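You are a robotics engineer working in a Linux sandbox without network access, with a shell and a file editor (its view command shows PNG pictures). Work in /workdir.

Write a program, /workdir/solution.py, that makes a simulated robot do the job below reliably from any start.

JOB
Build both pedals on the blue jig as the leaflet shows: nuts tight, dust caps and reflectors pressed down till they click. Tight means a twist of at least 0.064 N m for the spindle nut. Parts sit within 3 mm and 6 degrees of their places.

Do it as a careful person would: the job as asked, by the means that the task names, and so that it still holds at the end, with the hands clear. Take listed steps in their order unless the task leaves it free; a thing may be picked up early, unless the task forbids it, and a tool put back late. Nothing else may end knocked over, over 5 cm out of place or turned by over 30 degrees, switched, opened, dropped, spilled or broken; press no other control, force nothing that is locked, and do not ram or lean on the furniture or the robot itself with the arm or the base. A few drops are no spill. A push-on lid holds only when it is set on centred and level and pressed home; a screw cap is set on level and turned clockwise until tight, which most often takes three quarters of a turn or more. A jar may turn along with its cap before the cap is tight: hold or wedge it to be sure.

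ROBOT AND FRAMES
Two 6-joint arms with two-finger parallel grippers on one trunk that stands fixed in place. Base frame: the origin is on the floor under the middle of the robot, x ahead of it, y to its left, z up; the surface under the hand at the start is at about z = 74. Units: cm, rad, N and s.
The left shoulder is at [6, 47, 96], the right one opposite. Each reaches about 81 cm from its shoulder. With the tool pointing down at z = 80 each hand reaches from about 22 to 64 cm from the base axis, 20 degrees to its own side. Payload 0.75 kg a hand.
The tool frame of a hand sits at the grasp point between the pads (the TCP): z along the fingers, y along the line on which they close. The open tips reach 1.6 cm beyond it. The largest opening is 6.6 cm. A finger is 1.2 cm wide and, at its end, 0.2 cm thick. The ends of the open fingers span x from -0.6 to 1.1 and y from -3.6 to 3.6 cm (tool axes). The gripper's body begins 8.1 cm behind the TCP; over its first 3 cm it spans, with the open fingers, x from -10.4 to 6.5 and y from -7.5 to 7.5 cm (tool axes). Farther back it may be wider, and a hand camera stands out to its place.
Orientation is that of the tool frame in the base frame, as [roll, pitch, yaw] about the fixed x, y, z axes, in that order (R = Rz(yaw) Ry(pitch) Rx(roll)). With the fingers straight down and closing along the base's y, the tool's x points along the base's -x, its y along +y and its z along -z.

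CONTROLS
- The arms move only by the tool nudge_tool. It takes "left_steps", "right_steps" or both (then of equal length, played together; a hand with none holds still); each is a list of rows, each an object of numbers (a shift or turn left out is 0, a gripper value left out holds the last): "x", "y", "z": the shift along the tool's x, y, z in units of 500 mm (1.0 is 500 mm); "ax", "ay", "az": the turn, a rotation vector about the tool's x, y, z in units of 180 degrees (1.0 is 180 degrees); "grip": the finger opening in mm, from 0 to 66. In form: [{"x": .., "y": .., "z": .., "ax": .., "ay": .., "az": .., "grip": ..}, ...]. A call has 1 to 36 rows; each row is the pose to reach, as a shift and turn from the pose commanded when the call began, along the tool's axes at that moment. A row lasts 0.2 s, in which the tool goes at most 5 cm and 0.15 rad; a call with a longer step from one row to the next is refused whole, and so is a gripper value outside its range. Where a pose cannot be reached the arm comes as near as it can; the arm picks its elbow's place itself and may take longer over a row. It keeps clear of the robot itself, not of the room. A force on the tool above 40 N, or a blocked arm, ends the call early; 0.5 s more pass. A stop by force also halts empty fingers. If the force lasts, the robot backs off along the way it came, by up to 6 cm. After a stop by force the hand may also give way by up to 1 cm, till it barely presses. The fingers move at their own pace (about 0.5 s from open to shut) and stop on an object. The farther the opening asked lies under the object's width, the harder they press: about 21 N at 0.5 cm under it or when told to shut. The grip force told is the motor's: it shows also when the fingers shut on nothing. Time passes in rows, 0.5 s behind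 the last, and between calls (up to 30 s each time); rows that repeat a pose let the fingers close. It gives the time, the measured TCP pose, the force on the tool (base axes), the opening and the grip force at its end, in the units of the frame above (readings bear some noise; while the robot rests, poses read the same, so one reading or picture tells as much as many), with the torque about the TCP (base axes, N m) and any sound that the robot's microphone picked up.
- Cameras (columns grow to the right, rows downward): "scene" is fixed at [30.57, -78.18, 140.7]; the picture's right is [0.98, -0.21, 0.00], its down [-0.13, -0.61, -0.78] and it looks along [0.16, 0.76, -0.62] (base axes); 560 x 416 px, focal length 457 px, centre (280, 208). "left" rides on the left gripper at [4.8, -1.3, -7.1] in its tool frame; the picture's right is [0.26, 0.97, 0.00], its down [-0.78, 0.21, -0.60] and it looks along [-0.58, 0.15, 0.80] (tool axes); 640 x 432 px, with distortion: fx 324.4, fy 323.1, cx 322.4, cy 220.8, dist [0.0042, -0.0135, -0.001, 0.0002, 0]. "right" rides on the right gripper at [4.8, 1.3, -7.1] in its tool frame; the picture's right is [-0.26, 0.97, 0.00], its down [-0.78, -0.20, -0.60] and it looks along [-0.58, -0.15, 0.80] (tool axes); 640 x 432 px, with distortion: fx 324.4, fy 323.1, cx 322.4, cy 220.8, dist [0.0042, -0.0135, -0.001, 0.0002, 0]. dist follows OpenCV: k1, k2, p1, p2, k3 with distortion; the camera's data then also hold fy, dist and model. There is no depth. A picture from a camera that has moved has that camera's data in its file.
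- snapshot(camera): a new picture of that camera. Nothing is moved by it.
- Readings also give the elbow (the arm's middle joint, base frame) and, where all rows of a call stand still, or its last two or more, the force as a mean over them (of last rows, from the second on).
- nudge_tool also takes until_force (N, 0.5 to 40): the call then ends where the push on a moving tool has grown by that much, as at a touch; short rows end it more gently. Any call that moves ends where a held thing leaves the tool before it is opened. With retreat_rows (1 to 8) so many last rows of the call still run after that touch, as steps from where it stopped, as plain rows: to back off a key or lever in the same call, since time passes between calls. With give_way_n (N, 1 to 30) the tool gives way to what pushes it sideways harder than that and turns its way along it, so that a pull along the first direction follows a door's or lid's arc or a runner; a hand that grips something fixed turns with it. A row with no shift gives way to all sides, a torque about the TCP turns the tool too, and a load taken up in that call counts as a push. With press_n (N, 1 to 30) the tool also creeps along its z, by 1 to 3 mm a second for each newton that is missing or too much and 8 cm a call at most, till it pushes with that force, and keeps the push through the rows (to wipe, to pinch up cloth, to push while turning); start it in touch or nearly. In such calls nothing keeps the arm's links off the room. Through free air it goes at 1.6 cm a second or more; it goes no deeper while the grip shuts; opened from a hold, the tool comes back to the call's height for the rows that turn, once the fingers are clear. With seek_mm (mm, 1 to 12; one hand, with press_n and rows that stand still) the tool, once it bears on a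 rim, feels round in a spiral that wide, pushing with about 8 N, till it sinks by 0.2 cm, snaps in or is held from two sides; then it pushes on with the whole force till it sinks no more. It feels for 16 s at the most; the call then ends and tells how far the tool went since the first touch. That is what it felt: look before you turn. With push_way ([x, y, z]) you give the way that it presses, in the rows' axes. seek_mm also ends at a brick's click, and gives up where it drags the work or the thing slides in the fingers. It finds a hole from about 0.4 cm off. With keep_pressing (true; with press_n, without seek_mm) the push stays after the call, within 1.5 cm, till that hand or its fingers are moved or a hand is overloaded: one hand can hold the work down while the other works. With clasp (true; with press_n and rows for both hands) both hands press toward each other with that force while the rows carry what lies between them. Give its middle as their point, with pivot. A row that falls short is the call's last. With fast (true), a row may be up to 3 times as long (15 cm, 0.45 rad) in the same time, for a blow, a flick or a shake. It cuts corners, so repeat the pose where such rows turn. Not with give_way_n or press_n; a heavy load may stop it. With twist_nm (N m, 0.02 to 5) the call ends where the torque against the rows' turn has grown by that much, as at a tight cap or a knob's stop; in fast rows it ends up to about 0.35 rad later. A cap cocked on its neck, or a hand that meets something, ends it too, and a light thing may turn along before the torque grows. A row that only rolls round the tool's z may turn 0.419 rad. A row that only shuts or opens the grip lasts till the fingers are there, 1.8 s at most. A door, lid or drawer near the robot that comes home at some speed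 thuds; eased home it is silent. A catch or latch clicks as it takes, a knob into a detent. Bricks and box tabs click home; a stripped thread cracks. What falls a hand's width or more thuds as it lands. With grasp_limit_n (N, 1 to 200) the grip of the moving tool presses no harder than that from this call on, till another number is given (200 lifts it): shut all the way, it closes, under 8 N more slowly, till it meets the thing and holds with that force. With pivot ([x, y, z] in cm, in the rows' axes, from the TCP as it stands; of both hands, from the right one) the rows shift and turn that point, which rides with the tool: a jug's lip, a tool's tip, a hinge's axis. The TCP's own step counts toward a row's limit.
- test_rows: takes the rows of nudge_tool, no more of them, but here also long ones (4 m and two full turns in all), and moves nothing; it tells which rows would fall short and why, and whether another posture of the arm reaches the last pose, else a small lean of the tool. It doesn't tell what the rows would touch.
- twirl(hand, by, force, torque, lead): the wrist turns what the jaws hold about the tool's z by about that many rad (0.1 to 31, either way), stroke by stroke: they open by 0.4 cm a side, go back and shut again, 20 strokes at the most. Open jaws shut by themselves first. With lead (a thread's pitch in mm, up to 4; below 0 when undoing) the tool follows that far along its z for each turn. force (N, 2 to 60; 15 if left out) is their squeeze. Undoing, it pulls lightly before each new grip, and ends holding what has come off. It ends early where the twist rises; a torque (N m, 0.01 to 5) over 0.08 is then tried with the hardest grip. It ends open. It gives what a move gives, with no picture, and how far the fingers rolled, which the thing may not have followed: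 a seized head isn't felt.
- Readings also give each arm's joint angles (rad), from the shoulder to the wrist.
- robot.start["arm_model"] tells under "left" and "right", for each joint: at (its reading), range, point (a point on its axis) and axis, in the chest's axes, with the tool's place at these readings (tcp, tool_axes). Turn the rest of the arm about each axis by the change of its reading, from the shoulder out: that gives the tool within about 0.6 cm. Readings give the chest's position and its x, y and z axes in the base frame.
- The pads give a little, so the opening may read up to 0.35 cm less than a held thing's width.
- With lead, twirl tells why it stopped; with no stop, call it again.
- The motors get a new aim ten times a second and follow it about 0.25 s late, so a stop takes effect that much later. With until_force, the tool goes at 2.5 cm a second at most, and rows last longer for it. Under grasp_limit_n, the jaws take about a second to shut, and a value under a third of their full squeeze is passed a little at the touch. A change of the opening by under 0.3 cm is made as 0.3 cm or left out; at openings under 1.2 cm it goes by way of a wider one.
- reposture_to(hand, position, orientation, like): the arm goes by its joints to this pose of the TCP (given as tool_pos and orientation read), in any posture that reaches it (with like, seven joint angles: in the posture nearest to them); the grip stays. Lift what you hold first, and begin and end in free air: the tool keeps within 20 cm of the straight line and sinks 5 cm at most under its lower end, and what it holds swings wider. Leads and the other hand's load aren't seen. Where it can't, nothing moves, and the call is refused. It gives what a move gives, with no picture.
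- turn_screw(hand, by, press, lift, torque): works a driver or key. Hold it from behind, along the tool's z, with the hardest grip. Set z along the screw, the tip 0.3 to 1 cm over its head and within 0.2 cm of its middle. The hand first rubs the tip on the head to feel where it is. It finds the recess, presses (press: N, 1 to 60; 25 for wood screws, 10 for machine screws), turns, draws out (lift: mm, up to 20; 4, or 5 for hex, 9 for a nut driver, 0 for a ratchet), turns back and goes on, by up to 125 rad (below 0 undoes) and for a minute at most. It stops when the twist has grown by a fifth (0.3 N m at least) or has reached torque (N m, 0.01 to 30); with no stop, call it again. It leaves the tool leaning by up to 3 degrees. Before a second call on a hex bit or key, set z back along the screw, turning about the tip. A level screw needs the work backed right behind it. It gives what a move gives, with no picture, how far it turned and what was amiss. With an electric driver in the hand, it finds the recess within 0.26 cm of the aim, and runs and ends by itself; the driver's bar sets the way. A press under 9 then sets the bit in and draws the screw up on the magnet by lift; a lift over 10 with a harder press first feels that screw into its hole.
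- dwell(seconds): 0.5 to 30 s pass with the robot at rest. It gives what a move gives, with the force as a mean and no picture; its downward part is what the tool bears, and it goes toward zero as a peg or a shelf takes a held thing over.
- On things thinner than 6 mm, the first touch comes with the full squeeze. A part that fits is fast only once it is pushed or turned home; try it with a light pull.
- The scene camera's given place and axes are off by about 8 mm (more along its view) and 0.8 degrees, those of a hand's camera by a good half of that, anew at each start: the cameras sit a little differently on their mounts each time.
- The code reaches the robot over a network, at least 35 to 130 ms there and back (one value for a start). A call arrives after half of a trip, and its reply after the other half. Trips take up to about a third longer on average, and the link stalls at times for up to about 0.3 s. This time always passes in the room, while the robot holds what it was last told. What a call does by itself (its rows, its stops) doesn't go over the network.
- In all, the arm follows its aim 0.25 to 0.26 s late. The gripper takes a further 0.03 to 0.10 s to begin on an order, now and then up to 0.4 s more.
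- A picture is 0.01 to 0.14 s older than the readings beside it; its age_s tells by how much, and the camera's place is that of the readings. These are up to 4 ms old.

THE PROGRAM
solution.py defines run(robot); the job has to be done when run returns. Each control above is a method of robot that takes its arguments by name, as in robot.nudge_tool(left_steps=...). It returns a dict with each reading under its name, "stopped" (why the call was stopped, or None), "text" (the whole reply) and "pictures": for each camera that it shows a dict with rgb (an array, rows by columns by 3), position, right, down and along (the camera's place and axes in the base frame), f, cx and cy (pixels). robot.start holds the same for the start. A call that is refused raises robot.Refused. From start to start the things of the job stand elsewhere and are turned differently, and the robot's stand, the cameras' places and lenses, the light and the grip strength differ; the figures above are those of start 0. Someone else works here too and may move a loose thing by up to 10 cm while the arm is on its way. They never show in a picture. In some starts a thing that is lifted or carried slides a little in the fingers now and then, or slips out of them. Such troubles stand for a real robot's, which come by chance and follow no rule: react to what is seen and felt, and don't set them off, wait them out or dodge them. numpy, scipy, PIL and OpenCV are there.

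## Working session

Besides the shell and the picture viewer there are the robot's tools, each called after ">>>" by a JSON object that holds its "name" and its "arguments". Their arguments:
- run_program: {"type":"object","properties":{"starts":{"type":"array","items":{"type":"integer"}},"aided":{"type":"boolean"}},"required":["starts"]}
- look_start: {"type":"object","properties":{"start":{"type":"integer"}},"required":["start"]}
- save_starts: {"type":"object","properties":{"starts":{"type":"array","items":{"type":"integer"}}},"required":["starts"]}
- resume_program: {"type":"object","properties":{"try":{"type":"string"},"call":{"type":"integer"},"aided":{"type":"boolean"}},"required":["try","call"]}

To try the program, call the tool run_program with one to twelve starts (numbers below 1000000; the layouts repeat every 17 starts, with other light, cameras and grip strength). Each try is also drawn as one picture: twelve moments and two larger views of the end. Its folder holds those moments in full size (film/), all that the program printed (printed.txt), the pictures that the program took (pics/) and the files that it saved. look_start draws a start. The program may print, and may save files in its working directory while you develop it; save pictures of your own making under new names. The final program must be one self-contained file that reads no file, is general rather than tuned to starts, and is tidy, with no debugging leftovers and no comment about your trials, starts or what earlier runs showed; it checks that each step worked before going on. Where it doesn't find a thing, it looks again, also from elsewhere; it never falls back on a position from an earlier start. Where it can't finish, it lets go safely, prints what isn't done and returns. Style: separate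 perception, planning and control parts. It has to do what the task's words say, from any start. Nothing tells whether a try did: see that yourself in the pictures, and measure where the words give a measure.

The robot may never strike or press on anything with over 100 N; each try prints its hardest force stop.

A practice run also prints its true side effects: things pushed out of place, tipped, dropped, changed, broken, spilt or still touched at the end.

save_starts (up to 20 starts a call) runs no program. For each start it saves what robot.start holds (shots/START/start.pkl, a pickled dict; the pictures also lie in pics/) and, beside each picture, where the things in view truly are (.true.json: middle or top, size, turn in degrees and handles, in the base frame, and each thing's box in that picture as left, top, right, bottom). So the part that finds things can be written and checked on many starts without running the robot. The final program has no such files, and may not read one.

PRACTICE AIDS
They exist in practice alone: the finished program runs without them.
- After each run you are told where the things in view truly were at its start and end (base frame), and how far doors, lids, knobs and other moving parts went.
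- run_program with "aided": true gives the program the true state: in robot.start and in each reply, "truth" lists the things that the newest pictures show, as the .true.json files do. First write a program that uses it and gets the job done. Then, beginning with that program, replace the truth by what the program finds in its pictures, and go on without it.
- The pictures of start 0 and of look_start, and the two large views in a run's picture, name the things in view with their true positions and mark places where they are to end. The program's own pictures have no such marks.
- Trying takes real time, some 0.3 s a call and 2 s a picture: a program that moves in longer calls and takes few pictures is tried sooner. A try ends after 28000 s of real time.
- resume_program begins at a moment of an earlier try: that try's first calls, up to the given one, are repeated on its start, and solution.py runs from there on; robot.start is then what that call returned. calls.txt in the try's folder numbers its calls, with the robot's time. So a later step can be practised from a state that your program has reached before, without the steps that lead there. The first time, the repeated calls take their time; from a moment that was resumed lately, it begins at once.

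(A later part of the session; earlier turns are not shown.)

View /workdir/tmp/scenes0.png

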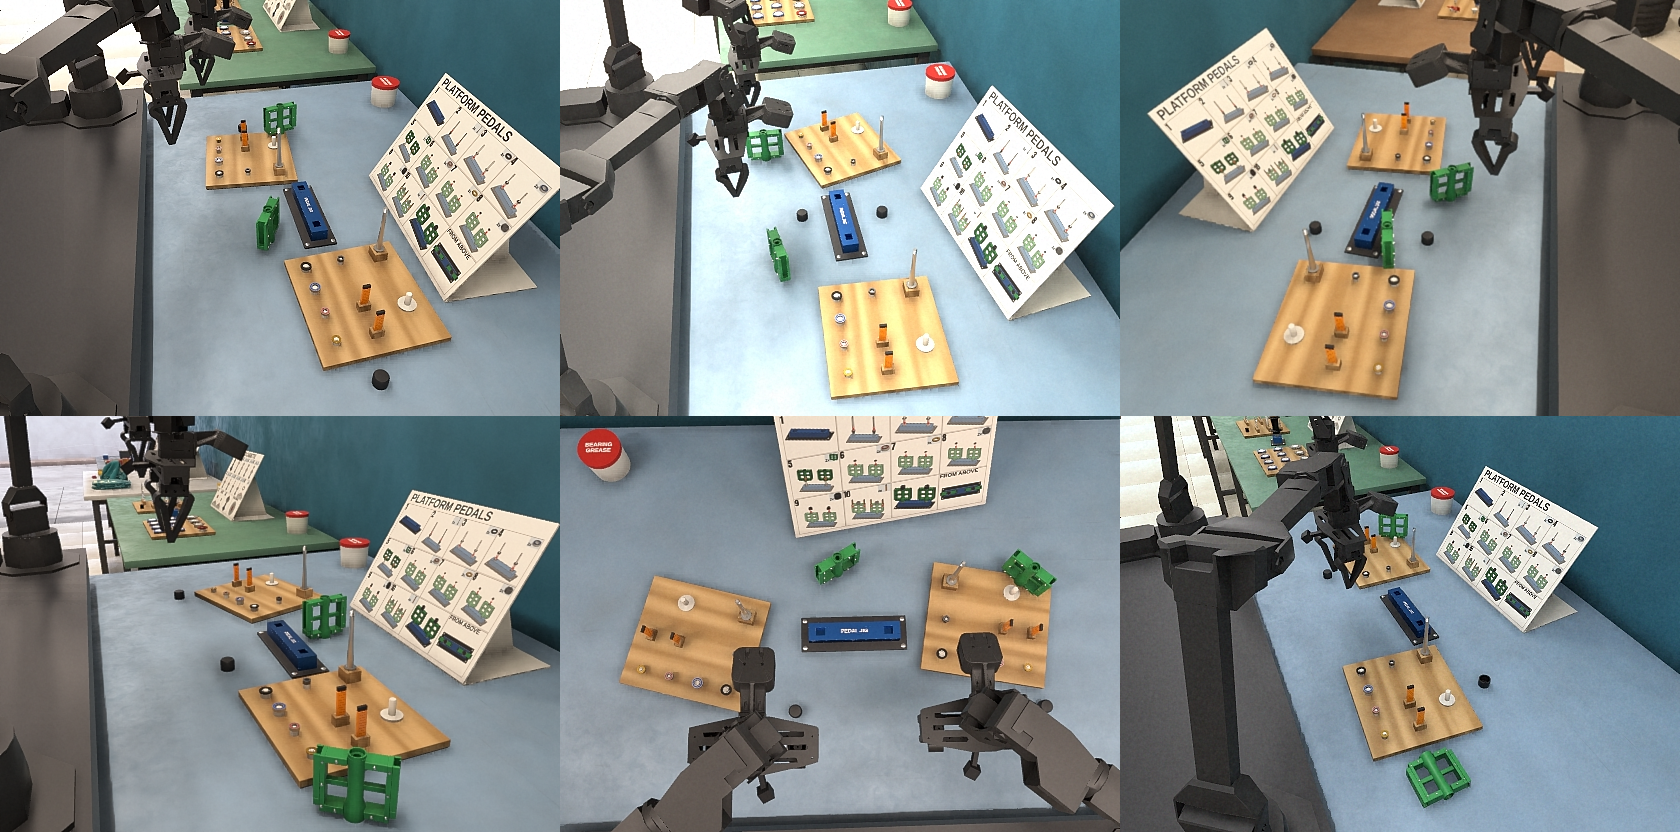

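View /workdir/tmp/scenes1.png

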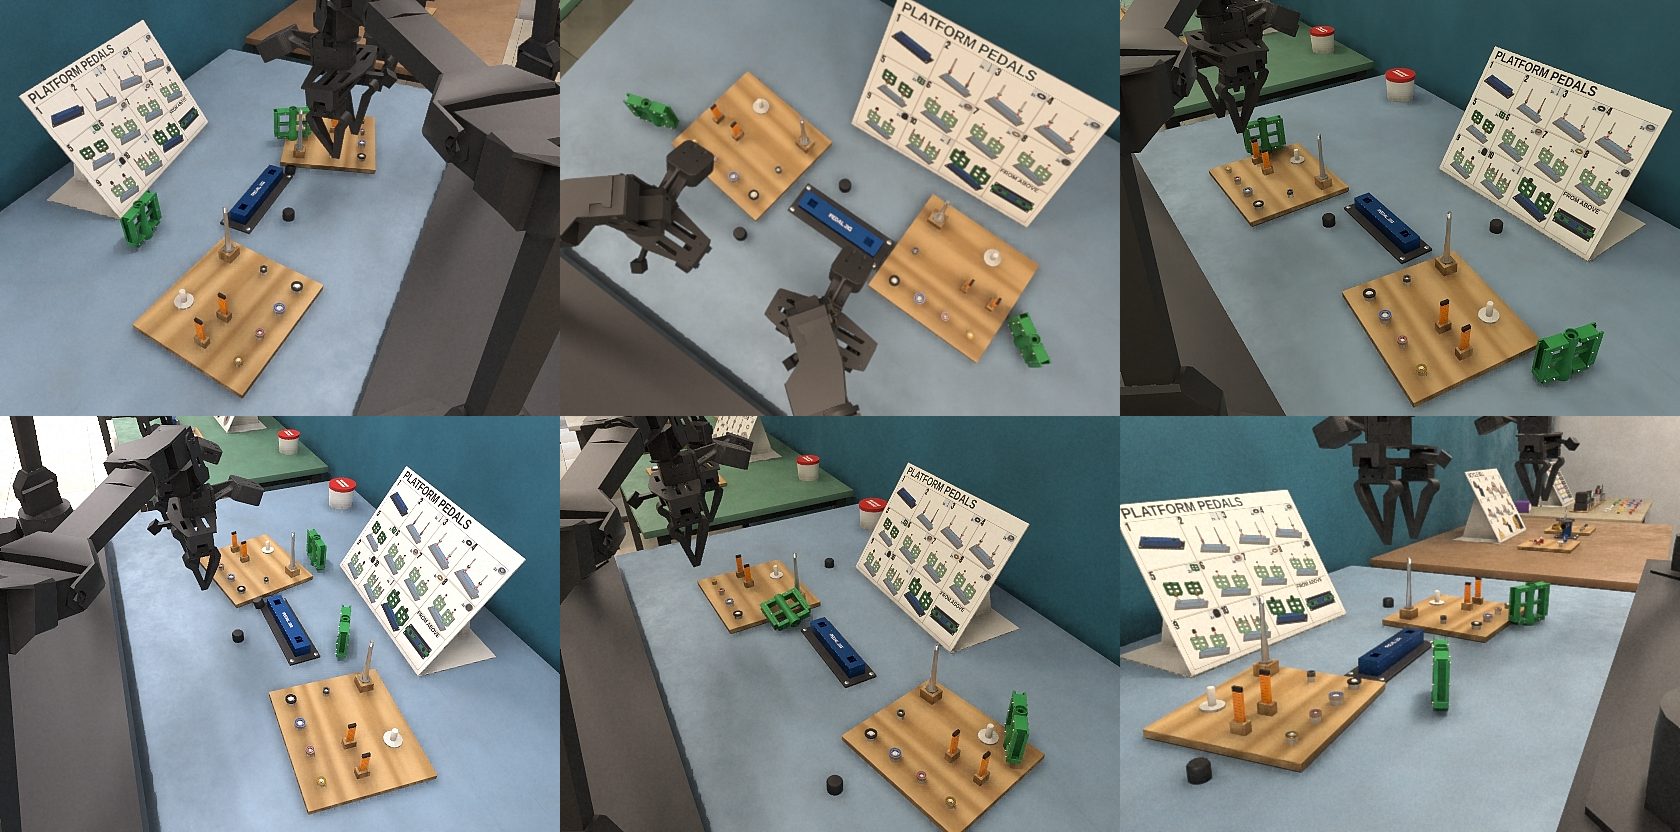

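View /workdir/tmp/scenes2.png

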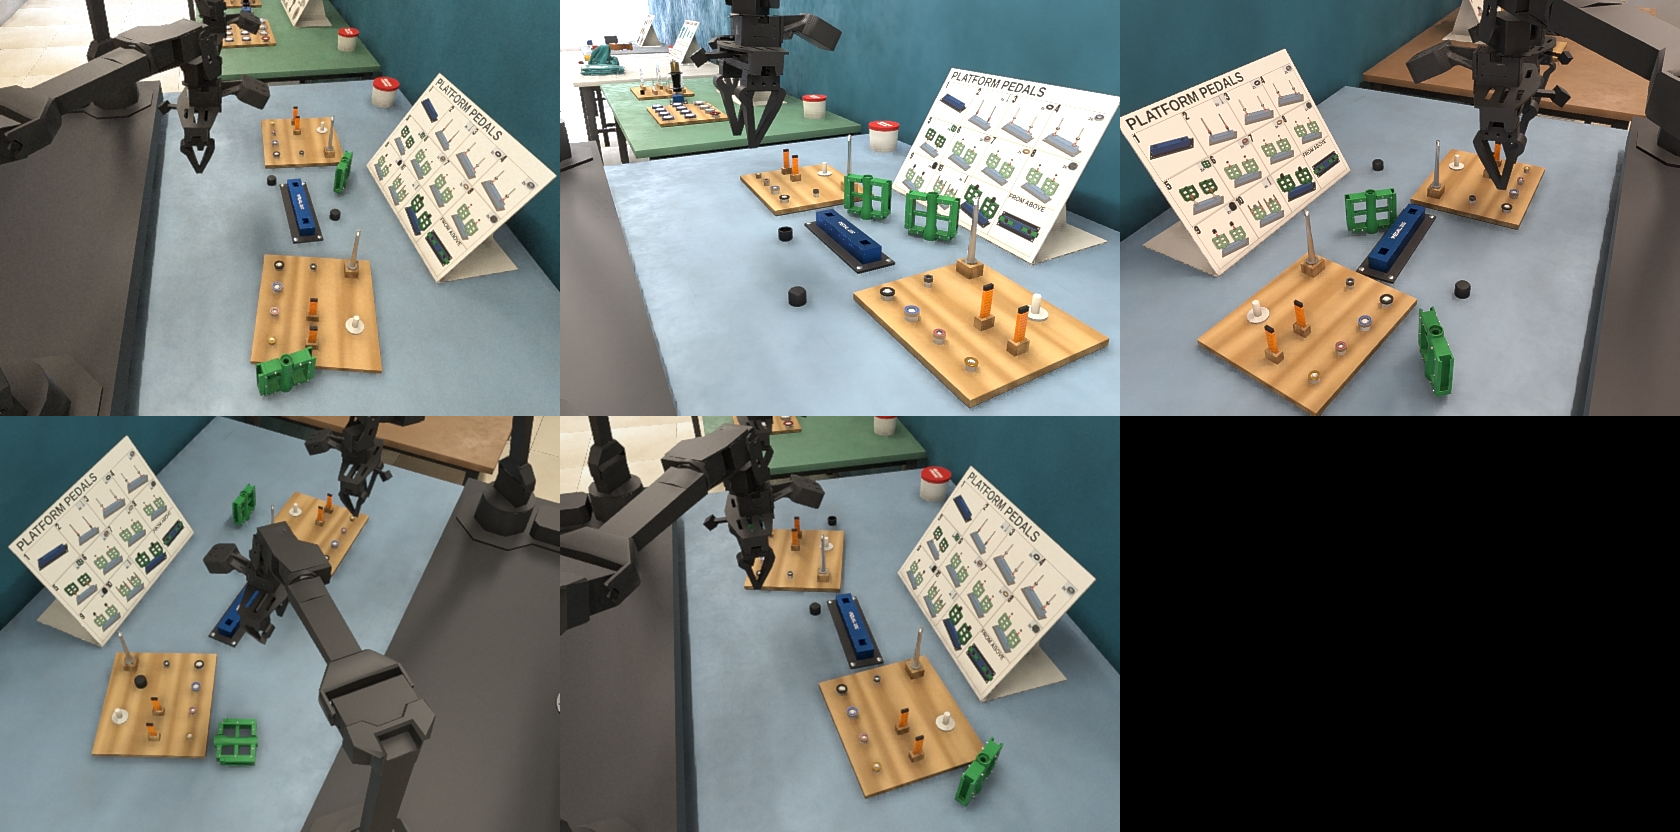

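View /workdir/tmp/leaf.png

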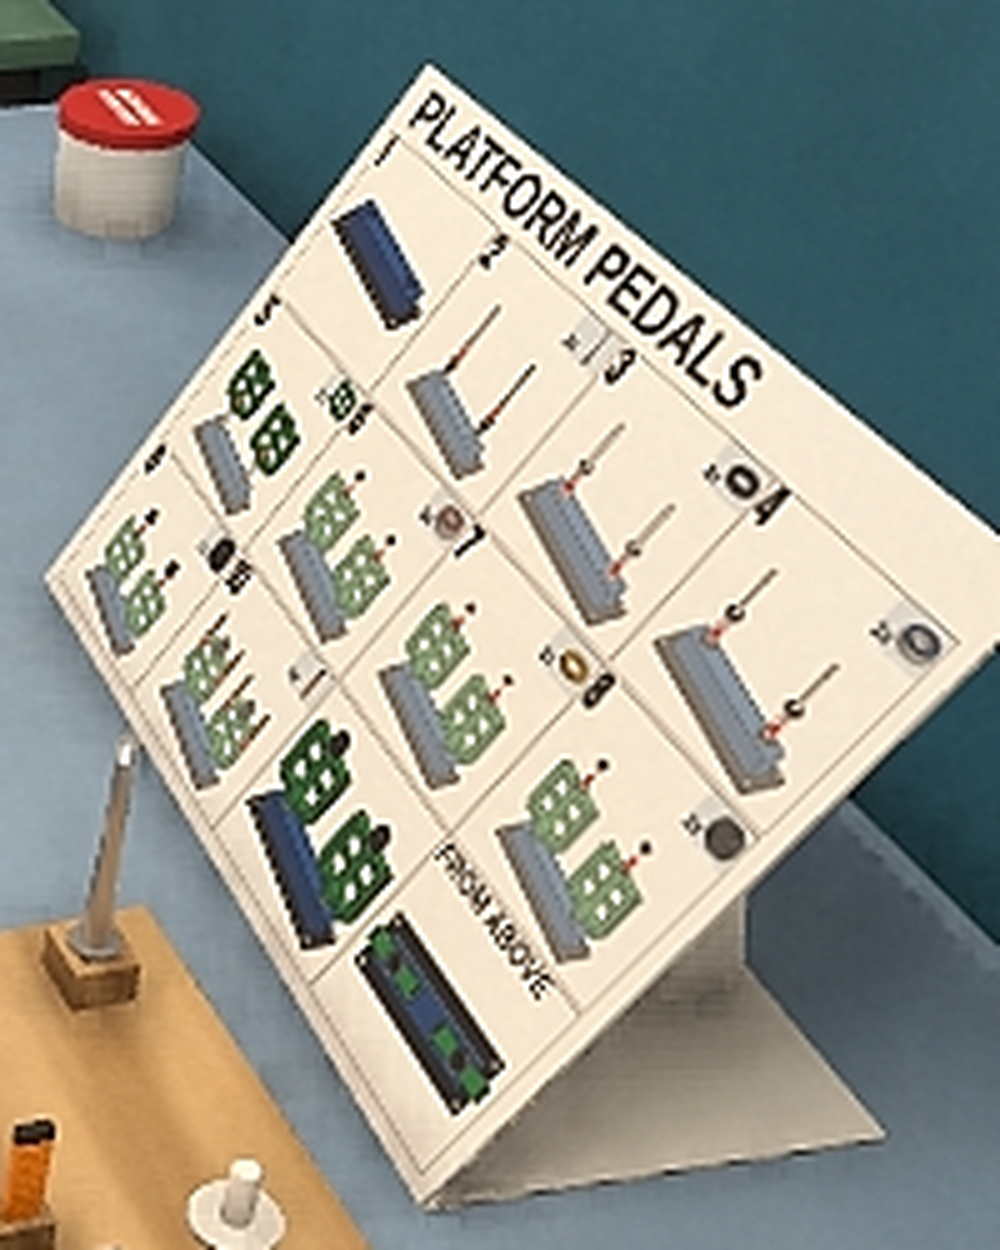

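```bash
cd /workdir; python3 -c "
import json,pickle
for i in range(17):
    d=json.load(open(f'shots/{i}/pics/000_scene.true.json'))
    s=pickle.load(open(f'shots/{i}/start.pkl','rb'))
    print('---',i, len(d['things']), s['left_tool_pos'],s['right_tool_pos'],s['chest position'],s['chest axes'][0], s['pictures']['scene']['position'], s['pictures']['scene']['f'])
    for t in d['things']:
        if t['name'] in ('pedal body','dust cap','pedal spindle') or t['name'] not in ('dust seal','inner bearing','outer bearing','spindle washer','spindle nut','pedal reflector'):
            print('  ',{k:v for k,v in t.items() if k!='box'})
"
```

```text
--- 0 16 [34.37, 23.79, 100.87] [26.87, -10.37, 106.72] [-0.0, -0.0, 96.0] [1.0, -0.0002, 0.0] [ 30.57 -78.18 140.7 ] 457.3
   {'name': 'pedal spindle', 'centre': [50.8, 17.9, 81.7], 'size': [2.1, 2.1, 12.6], 'yaw': -96.0, 'tilt': 0, 'foot_top_z': [75.4, 88.0]}
   {'name': 'pedal body', 'centre': [55.4, 38.2, 79.8], 'size': [9.5, 2.5, 8.8], 'yaw': -166.0, 'tilt': 0, 'foot_top_z': [75.4, 84.2]}
   {'name': 'pedal spindle', 'centre': [64.0, -16.2, 81.7], 'size': [2.1, 2.1, 12.6], 'yaw': -88.0, 'tilt': 0, 'foot_top_z': [75.4, 88.0]}
   {'name': 'pedal body', 'centre': [43.6, -5.1, 78.4], 'size': [9.5, 2.5, 8.8], 'yaw': 61.0, 'tilt': 0, 'foot_top_z': [74.0, 82.8]}
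   {'name': 'dust cap', 'centre': [45.2, 44.1, 75.0], 'size': [2.6, 2.6, 2.0], 'yaw': 4.0, 'tilt': 0, 'foot_top_z': [74.0, 76.0]}
--- 1 16 [36.55, 20.13, 99.8] [32.31, -14.14, 104.14] [0.0, -0.01, 96.0] [1.0, 0.0, 0.0] [ 37.47 -93.51 168.98] 571.5
   {'name': 'pedal spindle', 'centre': [68.1, 23.3, 81.7], 'size': [2.1, 2.1, 12.6], 'yaw': -74.0, 'tilt': 0, 'foot_top_z': [75.4, 88.0]}
   {'name': 'pedal body', 'centre': [38.6, 30.1, 78.4], 'size': [9.5, 2.5, 8.8], 'yaw': -2.0, 'tilt': 0, 'foot_top_z': [74.0, 82.8]}
   {'name': 'pedal spindle', 'centre': [63.8, -21.8, 81.7], 'size': [2.1, 2.1, 12.6], 'yaw': -93.0, 'tilt': 0, 'foot_top_z': [75.4, 88.0]}
   {'name': 'pedal body', 'centre': [38.2, -9.6, 78.4], 'size': [9.5, 2.5, 8.8], 'yaw': -80.0, 'tilt': 0, 'foot_top_z': [74.0, 82.8]}
   {'name': 'dust cap', 'centre': [45.0, 5.4, 75.0], 'size': [2.6, 2.6, 2.0], 'yaw': 13.0, 'tilt': 0, 'foot_top_z': [74.0, 76.0]}
--- 2 16 [31.11, 16.8, 106.91] [27.09, -9.94, 108.04] [-0.0, 0.0, 95.98] [1.0, -0.0002, 0.0] [ 29.91  68.4  143.4 ] 453.0
   {'name': 'pedal spindle', 'centre': [60.6, 19.7, 81.7], 'size': [2.1, 2.1, 12.6], 'yaw': -83.0, 'tilt': 0, 'foot_top_z': [75.4, 88.0]}
   {'name': 'pedal body', 'centre': [48.7, 10.3, 78.4], 'size': [9.5, 2.5, 8.8], 'yaw': 106.0, 'tilt': 0, 'foot_top_z': [74.0, 82.8]}
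   {'name': 'pedal spindle', 'centre': [62.2, -18.8, 81.7], 'size': [2.1, 2.1, 12.6], 'yaw': -84.0, 'tilt': 0, 'foot_top_z': [75.4, 88.0]}
   {'name': 'pedal body', 'centre': [39.5, -9.9, 78.4], 'size': [9.5, 2.5, 8.8], 'yaw': 33.0, 'tilt': 0, 'foot_top_z': [74.0, 82.8]}
   {'name': 'dust cap', 'centre': [65.6, 7.1, 75.0], 'size': [2.6, 2.6, 2.0], 'yaw': -22.0, 'tilt': 0, 'foot_top_z': [74.0, 76.0]}
--- 3 16 [30.52, 17.87, 108.28] [32.45, -13.81, 102.25] [-0.01, 0.01, 95.99] [1.0, -0.0002, 0.0] [ 20.64 -93.03 118.44] 533.3
   {'name': 'pedal spindle', 'centre': [67.4, 22.5, 81.7], 'size': [2.1, 2.1, 12.6], 'yaw': -70.0, 'tilt': 0, 'foot_top_z': [75.4, 88.0]}
   {'name': 'pedal body', 'centre': [63.3, 0.9, 78.4], 'size': [9.5, 2.5, 8.8], 'yaw': -170.0, 'tilt': 0, 'foot_top_z': [74.0, 82.8]}
   {'name': 'pedal spindle', 'centre': [58.8, -20.4, 81.7], 'size': [2.1, 2.1, 12.6], 'yaw': -87.0, 'tilt': 0, 'foot_top_z': [75.4, 88.0]}
   {'name': 'pedal body', 'centre': [45.6, -48.9, 78.4], 'size': [9.5, 2.5, 8.8], 'yaw': 145.0, 'tilt': 0, 'foot_top_z': [74.0, 82.8]}
   {'name': 'dust cap', 'centre': [38.8, 36.1, 75.0], 'size': [2.6, 2.6, 2.0], 'yaw': 31.0, 'tilt': 0, 'foot_top_z': [74.0, 76.0]}
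--- 4 16 [31.68, 15.79, 108.28] [33.09, -12.14, 104.76] [-0.01, 0.01, 96.0] [1.0, -0.0002, 0.0] [ 30.77   5.64 180.59] 529.7
   {'name': 'pedal spindle', 'centre': [57.6, 22.6, 81.7], 'size': [2.1, 2.1, 12.6], 'yaw': -105.0, 'tilt': 0, 'foot_top_z': [75.4, 88.0]}
   {'name': 'pedal body', 'centre': [67.6, 4.1, 78.4], 'size': [9.5, 2.5, 8.8], 'yaw': 121.0, 'tilt': 0, 'foot_top_z': [74.0, 82.8]}
   {'name': 'pedal spindle', 'centre': [64.0, -19.2, 81.7], 'size': [2.1, 2.1, 12.6], 'yaw': -101.0, 'tilt': 0, 'foot_top_z': [75.4, 88.0]}
   {'name': 'pedal body', 'centre': [64.2, -34.1, 79.8], 'size': [9.5, 2.5, 8.8], 'yaw': 47.0, 'tilt': 0, 'foot_top_z': [75.4, 84.2]}
   {'name': 'dust cap', 'centre': [38.5, 13.1, 75.0], 'size': [2.6, 2.6, 2.0], 'yaw': 104.0, 'tilt': 0, 'foot_top_z': [74.0, 76.0]}
--- 5 16 [41.84, 25.78, 101.0] [33.43, -11.1, 100.91] [-0.01, 0.01, 95.99] [1.0, -0.0002, 0.0] [ 14.21 -74.3  144.64] 420.1
   {'name': 'pedal spindle', 'centre': [65.3, 20.9, 81.7], 'size': [2.1, 2.1, 12.6], 'yaw': -91.0, 'tilt': 0, 'foot_top_z': [75.4, 88.0]}
   {'name': 'pedal body', 'centre': [66.8, 38.7, 79.8], 'size': [9.5, 2.5, 8.8], 'yaw': 150.0, 'tilt': 0, 'foot_top_z': [75.4, 84.2]}
   {'name': 'pedal spindle', 'centre': [50.1, -15.8, 81.7], 'size': [2.1, 2.1, 12.6], 'yaw': -96.0, 'tilt': 0, 'foot_top_z': [75.4, 88.0]}
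   {'name': 'pedal body', 'centre': [38.5, -42.7, 75.1], 'size': [9.5, 2.5, 8.8], 'yaw': -179.0, 'tilt': 91, 'foot_top_z': [73.8, 76.5]}
   {'name': 'dust cap', 'centre': [40.3, 27.4, 75.0], 'size': [2.6, 2.6, 2.0], 'yaw': -63.0, 'tilt': 0, 'foot_top_z': [74.0, 76.0]}
--- 6 16 [30.42, 17.96, 107.51] [33.19, -11.86, 102.51] [0.01, -0.01, 96.01] [1.0, -0.0002, 0.0] [ 15.39  70.08 140.74] 469.0
   {'name': 'pedal spindle', 'centre': [50.3, 19.9, 81.7], 'size': [2.1, 2.1, 12.6], 'yaw': -97.0, 'tilt': 0, 'foot_top_z': [75.4, 88.0]}
   {'name': 'pedal body', 'centre': [69.4, 21.3, 78.4], 'size': [9.5, 2.5, 8.8], 'yaw': 95.0, 'tilt': 0, 'foot_top_z': [74.0, 82.8]}
   {'name': 'pedal spindle', 'centre': [52.2, -17.3, 81.7], 'size': [2.1, 2.1, 12.6], 'yaw': -72.0, 'tilt': 0, 'foot_top_z': [75.4, 88.0]}
   {'name': 'pedal body', 'centre': [56.8, -23.3, 79.8], 'size': [9.5, 2.5, 8.8], 'yaw': 32.0, 'tilt': 0, 'foot_top_z': [75.4, 84.2]}
   {'name': 'dust cap', 'centre': [45.4, 3.5, 75.0], 'size': [2.6, 2.6, 2.0], 'yaw': -179.0, 'tilt': 0, 'foot_top_z': [74.0, 76.0]}
--- 7 16 [32.28, 14.5, 106.26] [33.57, -10.7, 100.31] [0.02, -0.01, 96.0] [1.0, -0.0002, 0.0] [ 31.56 -15.97 182.82] 557.1
   {'name': 'pedal spindle', 'centre': [63.8, 16.9, 81.7], 'size': [2.1, 2.1, 12.6], 'yaw': -97.0, 'tilt': 0, 'foot_top_z': [75.4, 88.0]}
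   {'name': 'pedal body', 'centre': [50.5, 46.3, 78.4], 'size': [9.5, 2.5, 8.8], 'yaw': -74.0, 'tilt': 0, 'foot_top_z': [74.0, 82.8]}
   {'name': 'pedal spindle', 'centre': [65.9, -14.3, 81.7], 'size': [2.1, 2.1, 12.6], 'yaw': -91.0, 'tilt': 0, 'foot_top_z': [75.4, 88.0]}
   {'name': 'pedal body', 'centre': [55.3, -40.2, 78.4], 'size': [9.5, 2.5, 8.8], 'yaw': 56.0, 'tilt': 0, 'foot_top_z': [74.0, 82.8]}
   {'name': 'dust cap', 'centre': [40.9, 16.4, 75.0], 'size': [2.6, 2.6, 2.0], 'yaw': -35.0, 'tilt': 0, 'foot_top_z': [74.0, 76.0]}
--- 8 16 [38.36, 16.3, 98.28] [26.04, -12.5, 108.4] [0.01, 0.01, 96.01] [1.0, -0.0002, 0.0] [  7.89 -81.81 140.15] 540.5
   {'name': 'pedal spindle', 'centre': [50.4, 10.6, 81.7], 'size': [2.1, 2.1, 12.6], 'yaw': -89.0, 'tilt': 0, 'foot_top_z': [75.4, 88.0]}
   {'name': 'pedal body', 'centre': [46.0, 31.8, 79.8], 'size': [9.5, 2.5, 8.8], 'yaw': 174.0, 'tilt': 0, 'foot_top_z': [75.4, 84.2]}
   {'name': 'pedal spindle', 'centre': [55.4, -26.6, 81.7], 'size': [2.1, 2.1, 12.6], 'yaw': -96.0, 'tilt': 0, 'foot_top_z': [75.4, 88.0]}
   {'name': 'pedal body', 'centre': [56.0, -53.3, 78.4], 'size': [9.5, 2.5, 8.8], 'yaw': 166.0, 'tilt': 0, 'foot_top_z': [74.0, 82.8]}
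   {'name': 'dust cap', 'centre': [45.4, -1.0, 75.0], 'size': [2.6, 2.6, 2.0], 'yaw': -67.0, 'tilt': 0, 'foot_top_z': [74.0, 76.0]}
--- 9 16 [32.8, 13.01, 101.49] [34.02, -9.08, 102.85] [0.0, -0.0, 95.99] [1.0, -0.0002, 0.0] [ 26.77 -67.14 143.7 ] 435.8
   {'name': 'pedal spindle', 'centre': [62.6, 19.7, 81.7], 'size': [2.1, 2.1, 12.6], 'yaw': -79.0, 'tilt': 0, 'foot_top_z': [75.4, 88.0]}
   {'name': 'pedal body', 'centre': [71.0, 23.5, 78.4], 'size': [9.5, 2.5, 8.8], 'yaw': -94.0, 'tilt': 0, 'foot_top_z': [74.0, 82.8]}
   {'name': 'pedal spindle', 'centre': [61.8, -21.0, 81.7], 'size': [2.1, 2.1, 12.6], 'yaw': -95.0, 'tilt': 0, 'foot_top_z': [75.4, 88.0]}
   {'name': 'pedal body', 'centre': [63.4, -8.4, 78.4], 'size': [9.5, 2.5, 8.8], 'yaw': -120.0, 'tilt': 0, 'foot_top_z': [74.0, 82.8]}
   {'name': 'dust cap', 'centre': [50.4, 11.3, 75.4], 'size': [2.6, 2.6, 2.0], 'yaw': 107.0, 'tilt': 20, 'foot_top_z': [73.8, 77.0]}
--- 10 16 [36.79, 19.68, 101.68] [27.1, -9.83, 107.94] [-0.01, -0.0, 96.02] [1.0, -0.0002, 0.0] [ 16.3  -80.9  140.86] 506.4
   {'name': 'pedal spindle', 'centre': [54.5, 17.4, 81.7], 'size': [2.1, 2.1, 12.6], 'yaw': -88.0, 'tilt': 0, 'foot_top_z': [75.4, 88.0]}
   {'name': 'pedal body', 'centre': [49.5, 12.4, 76.8], 'size': [9.5, 2.5, 8.8], 'yaw': -176.0, 'tilt': 71, 'foot_top_z': [73.5, 80.1]}
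   {'name': 'pedal spindle', 'centre': [62.7, -25.7, 81.7], 'size': [2.1, 2.1, 12.6], 'yaw': -78.0, 'tilt': 0, 'foot_top_z': [75.4, 88.0]}
   {'name': 'pedal body', 'centre': [67.6, -41.8, 79.8], 'size': [9.5, 2.5, 8.8], 'yaw': -131.0, 'tilt': 0, 'foot_top_z': [75.4, 84.2]}
   {'name': 'dust cap', 'centre': [69.6, 30.8, 75.0], 'size': [2.6, 2.6, 2.0], 'yaw': -156.0, 'tilt': 0, 'foot_top_z': [74.0, 76.0]}
--- 11 16 [43.42, 25.81, 99.81] [33.94, -9.56, 101.87] [-0.0, -0.0, 96.0] [1.0, 0.0, 0.0] [ 12.55  89.66 109.48] 571.5
   {'name': 'pedal spindle', 'centre': [67.7, 23.3, 81.7], 'size': [2.1, 2.1, 12.6], 'yaw': -86.0, 'tilt': 0, 'foot_top_z': [75.4, 88.0]}
   {'name': 'pedal body', 'centre': [40.2, 18.9, 78.4], 'size': [9.5, 2.5, 8.8], 'yaw': 113.0, 'tilt': 0, 'foot_top_z': [74.0, 82.8]}
   {'name': 'pedal spindle', 'centre': [60.4, -14.6, 81.7], 'size': [2.1, 2.1, 12.6], 'yaw': -95.0, 'tilt': 0, 'foot_top_z': [75.4, 88.0]}
   {'name': 'pedal body', 'centre': [37.9, -25.2, 78.4], 'size': [9.5, 2.5, 8.8], 'yaw': 59.0, 'tilt': 0, 'foot_top_z': [74.0, 82.8]}
   {'name': 'dust cap', 'centre': [57.2, 48.7, 75.0], 'size': [2.6, 2.6, 2.0], 'yaw': 86.0, 'tilt': 0, 'foot_top_z': [74.0, 76.0]}
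--- 12 16 [35.77, 21.57, 101.86] [32.97, -12.47, 102.73] [0.01, 0.01, 96.01] [1.0, -0.0002, 0.0] [ 37.92 -74.04 144.22] 411.2
   {'name': 'pedal spindle', 'centre': [66.4, 22.0, 81.7], 'size': [2.1, 2.1, 12.6], 'yaw': -94.0, 'tilt': 0, 'foot_top_z': [75.4, 88.0]}
   {'name': 'pedal body', 'centre': [66.9, 9.4, 78.4], 'size': [9.5, 2.5, 8.8], 'yaw': 59.0, 'tilt': 0, 'foot_top_z': [74.0, 82.8]}
   {'name': 'pedal spindle', 'centre': [60.9, -20.8, 81.7], 'size': [2.1, 2.1, 12.6], 'yaw': -103.0, 'tilt': 0, 'foot_top_z': [75.4, 88.0]}
   {'name': 'pedal body', 'centre': [43.5, -41.8, 78.4], 'size': [9.5, 2.5, 8.8], 'yaw': 11.0, 'tilt': 0, 'foot_top_z': [74.0, 82.8]}
   {'name': 'dust cap', 'centre': [48.5, 13.1, 75.0], 'size': [2.6, 2.6, 2.0], 'yaw': 47.0, 'tilt': 0, 'foot_top_z': [74.0, 76.0]}
--- 13 16 [44.12, 26.97, 98.45] [33.03, -12.24, 99.94] [0.0, -0.0, 95.99] [1.0, 0.0, 0.0] [ 13.84 -73.56 115.62] 523.1
   {'name': 'pedal spindle', 'centre': [65.7, 22.0, 81.7], 'size': [2.1, 2.1, 12.6], 'yaw': -91.0, 'tilt': 0, 'foot_top_z': [75.4, 88.0]}
   {'name': 'pedal body', 'centre': [63.4, 10.0, 78.4], 'size': [9.5, 2.5, 8.8], 'yaw': 125.0, 'tilt': 0, 'foot_top_z': [74.0, 82.8]}
   {'name': 'pedal spindle', 'centre': [64.9, -19.4, 81.7], 'size': [2.1, 2.1, 12.6], 'yaw': -88.0, 'tilt': 0, 'foot_top_z': [75.4, 88.0]}
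   {'name': 'pedal body', 'centre': [69.0, -3.7, 78.4], 'size': [9.5, 2.5, 8.8], 'yaw': 126.0, 'tilt': 0, 'foot_top_z': [74.0, 82.8]}
   {'name': 'dust cap', 'centre': [45.0, 7.7, 75.0], 'size': [2.6, 2.6, 2.0], 'yaw': 85.0, 'tilt': 180, 'foot_top_z': [74.0, 76.0]}
--- 14 16 [32.87, 12.75, 104.43] [36.46, -20.36, 98.9] [0.0, 0.0, 96.0] [1.0, -0.0002, 0.0] [ 23.32  67.14 133.38] 523.1
   {'name': 'pedal spindle', 'centre': [63.8, 10.3, 81.7], 'size': [2.1, 2.1, 12.6], 'yaw': -100.0, 'tilt': 0, 'foot_top_z': [75.4, 88.0]}
   {'name': 'pedal body', 'centre': [37.6, 21.6, 78.4], 'size': [9.5, 2.5, 8.8], 'yaw': -54.0, 'tilt': 0, 'foot_top_z': [74.0, 82.8]}
   {'name': 'pedal spindle', 'centre': [52.9, -21.2, 81.7], 'size': [2.1, 2.1, 12.6], 'yaw': -91.0, 'tilt': 0, 'foot_top_z': [75.4, 88.0]}
   {'name': 'pedal body', 'centre': [60.6, -6.0, 78.4], 'size': [9.5, 2.5, 8.8], 'yaw': -142.0, 'tilt': 0, 'foot_top_z': [74.0, 82.8]}
   {'name': 'dust cap', 'centre': [38.9, 4.3, 75.0], 'size': [2.6, 2.6, 2.0], 'yaw': -10.0, 'tilt': 0, 'foot_top_z': [74.0, 76.0]}
--- 15 16 [34.9, 23.01, 104.64] [32.83, -12.95, 105.3] [0.0, 0.01, 96.01] [1.0, -0.0002, 0.0] [  5.71  75.65 181.57] 571.5
   {'name': 'pedal spindle', 'centre': [68.1, 27.0, 81.7], 'size': [2.1, 2.1, 12.6], 'yaw': -65.0, 'tilt': 0, 'foot_top_z': [75.4, 88.0]}
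   {'name': 'pedal body', 'centre': [38.2, 32.7, 75.1], 'size': [9.5, 2.5, 8.8], 'yaw': 116.0, 'tilt': 91, 'foot_top_z': [73.8, 76.5]}
   {'name': 'pedal spindle', 'centre': [57.8, -22.1, 81.7], 'size': [2.1, 2.1, 12.6], 'yaw': -91.0, 'tilt': 0, 'foot_top_z': [75.4, 88.0]}
   {'name': 'pedal body', 'centre': [69.8, -28.4, 78.4], 'size': [9.5, 2.5, 8.8], 'yaw': 91.0, 'tilt': 0, 'foot_top_z': [74.0, 82.8]}
   {'name': 'dust cap', 'centre': [63.4, 30.0, 76.4], 'size': [2.6, 2.6, 2.0], 'yaw': -9.0, 'tilt': 0, 'foot_top_z': [75.4, 77.4]}
--- 16 16 [39.12, 25.74, 102.83] [33.71, -10.26, 103.13] [0.01, 0.0, 95.98] [1.0, -0.0002, 0.0] [ 30.72 -74.61 150.66] 503.4
   {'name': 'pedal spindle', 'centre': [51.4, 19.1, 81.7], 'size': [2.1, 2.1, 12.6], 'yaw': -107.0, 'tilt': 0, 'foot_top_z': [75.4, 88.0]}
   {'name': 'pedal body', 'centre': [37.1, 48.6, 78.4], 'size': [9.5, 2.5, 8.8], 'yaw': -151.0, 'tilt': 0, 'foot_top_z': [74.0, 82.8]}
   {'name': 'pedal spindle', 'centre': [62.1, -14.7, 81.7], 'size': [2.1, 2.1, 12.6], 'yaw': -85.0, 'tilt': 0, 'foot_top_z': [75.4, 88.0]}
   {'name': 'pedal body', 'centre': [63.5, -39.7, 78.4], 'size': [9.5, 2.5, 8.8], 'yaw': 35.0, 'tilt': 0, 'foot_top_z': [74.0, 82.8]}
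   {'name': 'dust cap', 'centre': [59.6, 44.4, 75.0], 'size': [2.6, 2.6, 2.0], 'yaw': 101.0, 'tilt': 180, 'foot_top_z': [74.0, 76.0]}
```

>>> {"name": "look_start", "arguments": {"start": 5}}

```text
clock: 0.0
left_tool_pos: [41.84, 25.78, 101.0]
left_orientation: [3.133, -0.012, 3.138]
left_ft_force: [-0.2, -0.3, -0.3]
left_torque: [0.03, 0.0, 0.0]
left_finger_gap: 6.59
left_gripper_force: 0.0
left_joint angles: [0.536, 0.211, 0.0, 1.464, -0.002, 1.484, 0.532]
left_elbow: [16.39, 40.8, 124.1]
right_tool_pos: [33.43, -11.1, 100.91]
right_orientation: [-3.13, -0.011, -3.136]
right_ft_force: [0.1, -0.1, 0.2]
right_torque: [-0.01, 0.0, 0.0]
right_finger_gap: 6.59
right_gripper_force: 0.1
right_joint angles: [0.918, 0.337, 0.0, 1.281, 0.002, 1.539, 0.911]
right_elbow: [15.4, -34.59, 122.31]
chest position: [-0.01, 0.01, 95.99]
chest axes: [[1.0, -0.0002, 0.0], [0.0002, 1.0, 0.0], [0.0, 0.0, 1.0]]
pictures: runs/002_start5/pics/000_scene.png, runs/002_start5/pics/000_right.png, runs/002_start5/pics/000_left.png
```

View /workdir/runs/002_start5/pics/000_scene.png

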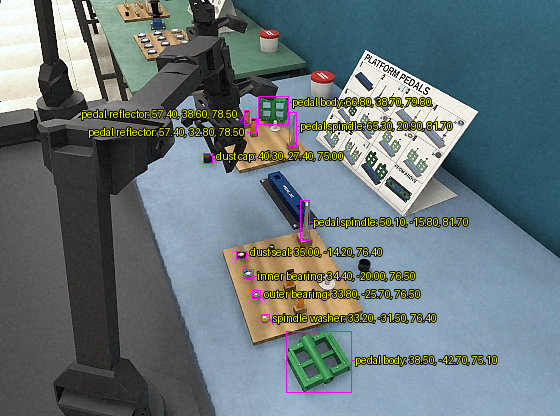

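View /workdir/runs/002_start5/pics/000_left.png

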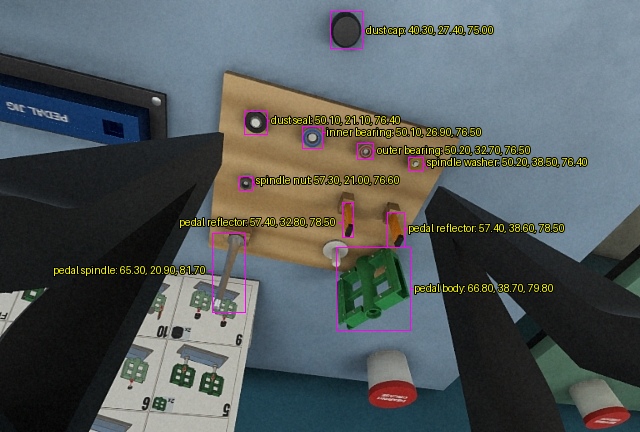

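```bash
cd /workdir; python3 -c "
from PIL import Image
for side in ('left','right'):
  ims=[Image.open(f'shots/{i}/pics/000_{side}.png') for i in range(17)]
  for k in range(2):
    W=Image.new('RGB',(640*3,432*3))
    for j,im in enumerate(ims[k*9:k*9+9]): W.paste(im,((j%3)*640,(j//3)*432))
    W.save(f'tmp/{side}{k}.png')
"; ls -R runs
```

```text
runs:
002_start5

runs/002_start5:
pics

runs/002_start5/pics:
000_left.json
000_left.png
000_right.json
000_right.png
000_scene.json
000_scene.png
```

View /workdir/tmp/left0.png

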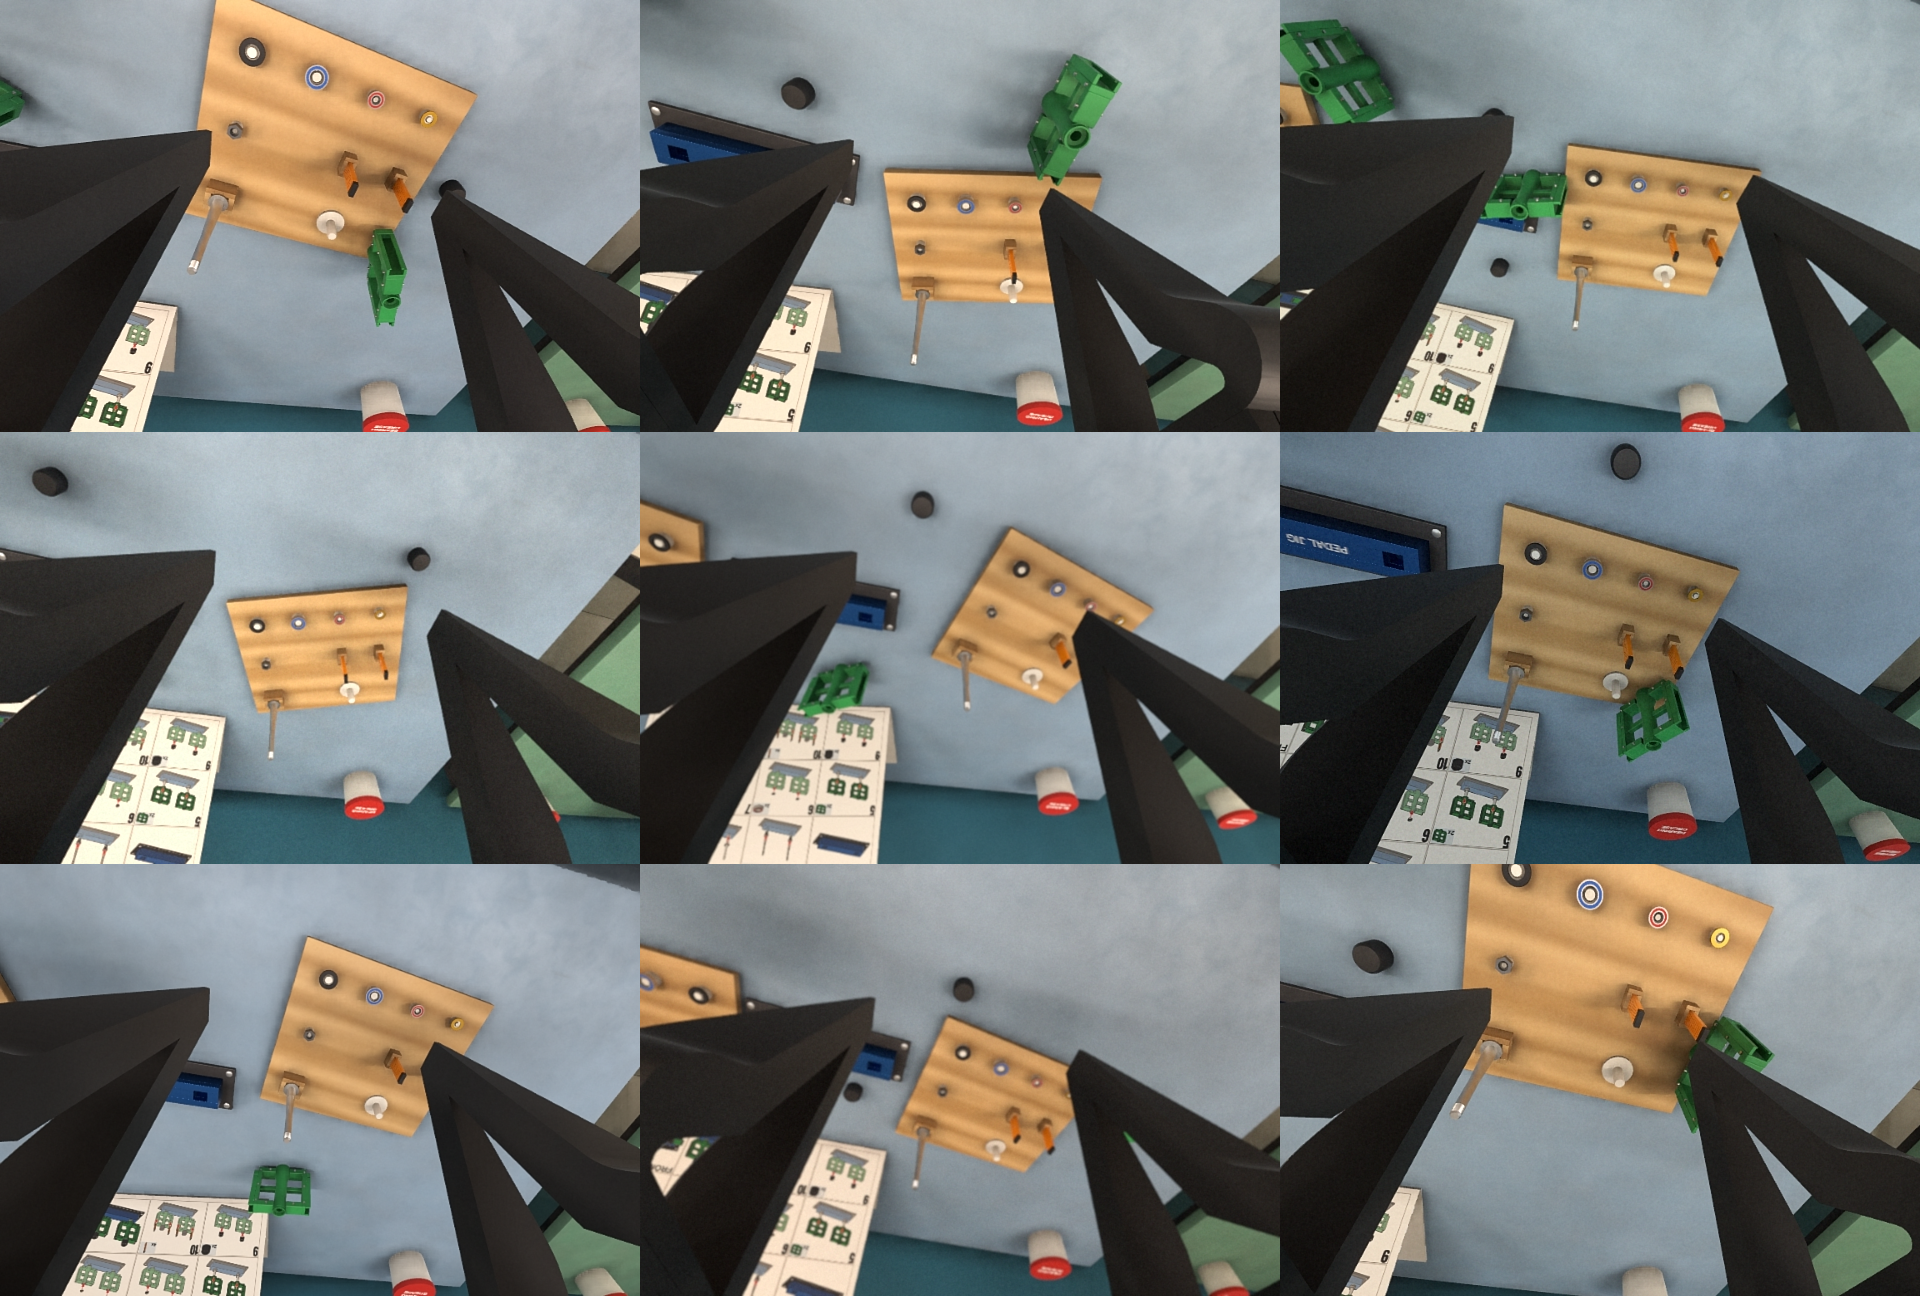

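```bash
mkdir -p /workdir/dev && cd /workdir && cat > dev/base0.py <<'EOF'
import math, pickle, time, os, sys
import numpy as np
import cv2
from scipy.spatial.transform import Rotation as Rot

DOWN = np.diag([-1.0, 1.0, -1.0])
def rz(a): return Rot.from_euler('z', a).as_matrix()
def ry(a): return Rot.from_euler('y', a).as_matrix()
def rx(a): return Rot.from_euler('x', a).as_matrix()
LOG = []
class Arm:
    def __init__(s, robot, side):
        s.robot, s.side = robot, side
        s.take(robot.start)
        s.cp, s.cR = s.p.copy(), DOWN.copy()
    def take(s, r):
        s.r = r
        s.p = np.array(r[s.side + '_tool_pos'], float)
        s.R = Rot.from_euler('xyz', r[s.side + '_orientation']).as_matrix()
        s.f = np.array(r[s.side + '_ft_force'])
        s.gap = r[s.side + '_finger_gap']
        LOG.append(r)
    def row(s, p, R, grip=None):
        d = s.cR.T @ (p - s.cp) / 50.0
        a = Rot.from_matrix(s.cR.T @ R).as_rotvec() / math.pi
        r = dict(x=d[0], y=d[1], z=d[2], ax=a[0], ay=a[1], az=a[2])
        r = {k: float(v) for k, v in r.items()}
        if grip is not None: r['grip'] = float(grip)
        return r
    def go(s, p, R=None, grip=None, step=3.0, hold=0, **kw):
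        p = np.array(p, float); R = s.cR if R is None else R
        rv = Rot.from_matrix(s.cR.T @ R).as_rotvec()
        n = int(max(1, math.ceil(np.linalg.norm(p - s.cp) / step), math.ceil(np.linalg.norm(rv) / 0.13)))
        rows = [s.row(s.cp + (p - s.cp) * k / n, s.cR @ Rot.from_rotvec(rv * k / n).as_matrix(), grip) for k in range(1, n + 1)]
        rows += [rows[-1]] * hold
        r = s.robot.nudge_tool(**{s.side + '_steps': rows}, **kw)
        s.cp, s.cR = p, R
        s.take(r)
        print(s.side, 'cmd', p.round(2), 'err', (s.p - p).round(2), 'rot', np.degrees(Rot.from_matrix(s.R @ R.T).as_rotvec()).round(2), 'f', s.f, 'gap', s.gap, 't', r['clock'], r['stopped'], list(r.get('pictures', {})))
        return r
    def snap(s):
        r = s.robot.snapshot(camera=s.side)
        LOG.append(r)
        return r
EOF
cat dev/base0.py > solution.py; cat >> solution.py <<'EOF'

def run(robot):
    print(os.getcwd(), os.listdir('.'), sys.version, os.cpu_count())
    L, R = Arm(robot, 'left'), Arm(robot, 'right')
    t0 = time.time()
    r = R.go([26, -30, 106])
    print(r['text']); print({k: v for k, v in r.items() if k not in ('text', 'pictures', 'truth')})
    r = L.go([45, 5, 100])
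    r = L.snap(); print(r['text']); print(r.keys()); print(time.time() - t0)
    L.go([58, 0, 100], ry(-0.3) @ DOWN); L.snap()
    L.go([64, 8, 100], ry(-0.3) @ DOWN); L.snap()
    L.go([64, -8, 100], ry(-0.3) @ DOWN); L.snap()
    L.go([64, -8, 92], ry(-0.3) @ DOWN); L.snap()
    L.go([64, 8, 92], ry(-0.3) @ DOWN); L.snap()
    L.go([50, 0, 98], DOWN); L.snap()
    for k in range(6):
        L.go(L.cp + [0.1, 0, 0])
    for k in range(6):
        L.go(L.cp + [-0.1, 0, 0])
    for k in range(6):
        L.go(L.cp + [0, 0.1, 0])
    for k in range(6):
        L.go(L.cp + [0, -0.1, 0])
    for k in range(6):
        L.go(L.cp + [0, 0, 0.1])
    for k in range(6):
        L.go(L.cp + [0, 0, -0.1])
    print(robot.test_rows(left_steps=[dict(x=0.1), dict(x=-2.0)]))
    print(time.time() - t0)
    pickle.dump(LOG, open('log.pkl', 'wb'))
EOF
```

```text
(no output)
```

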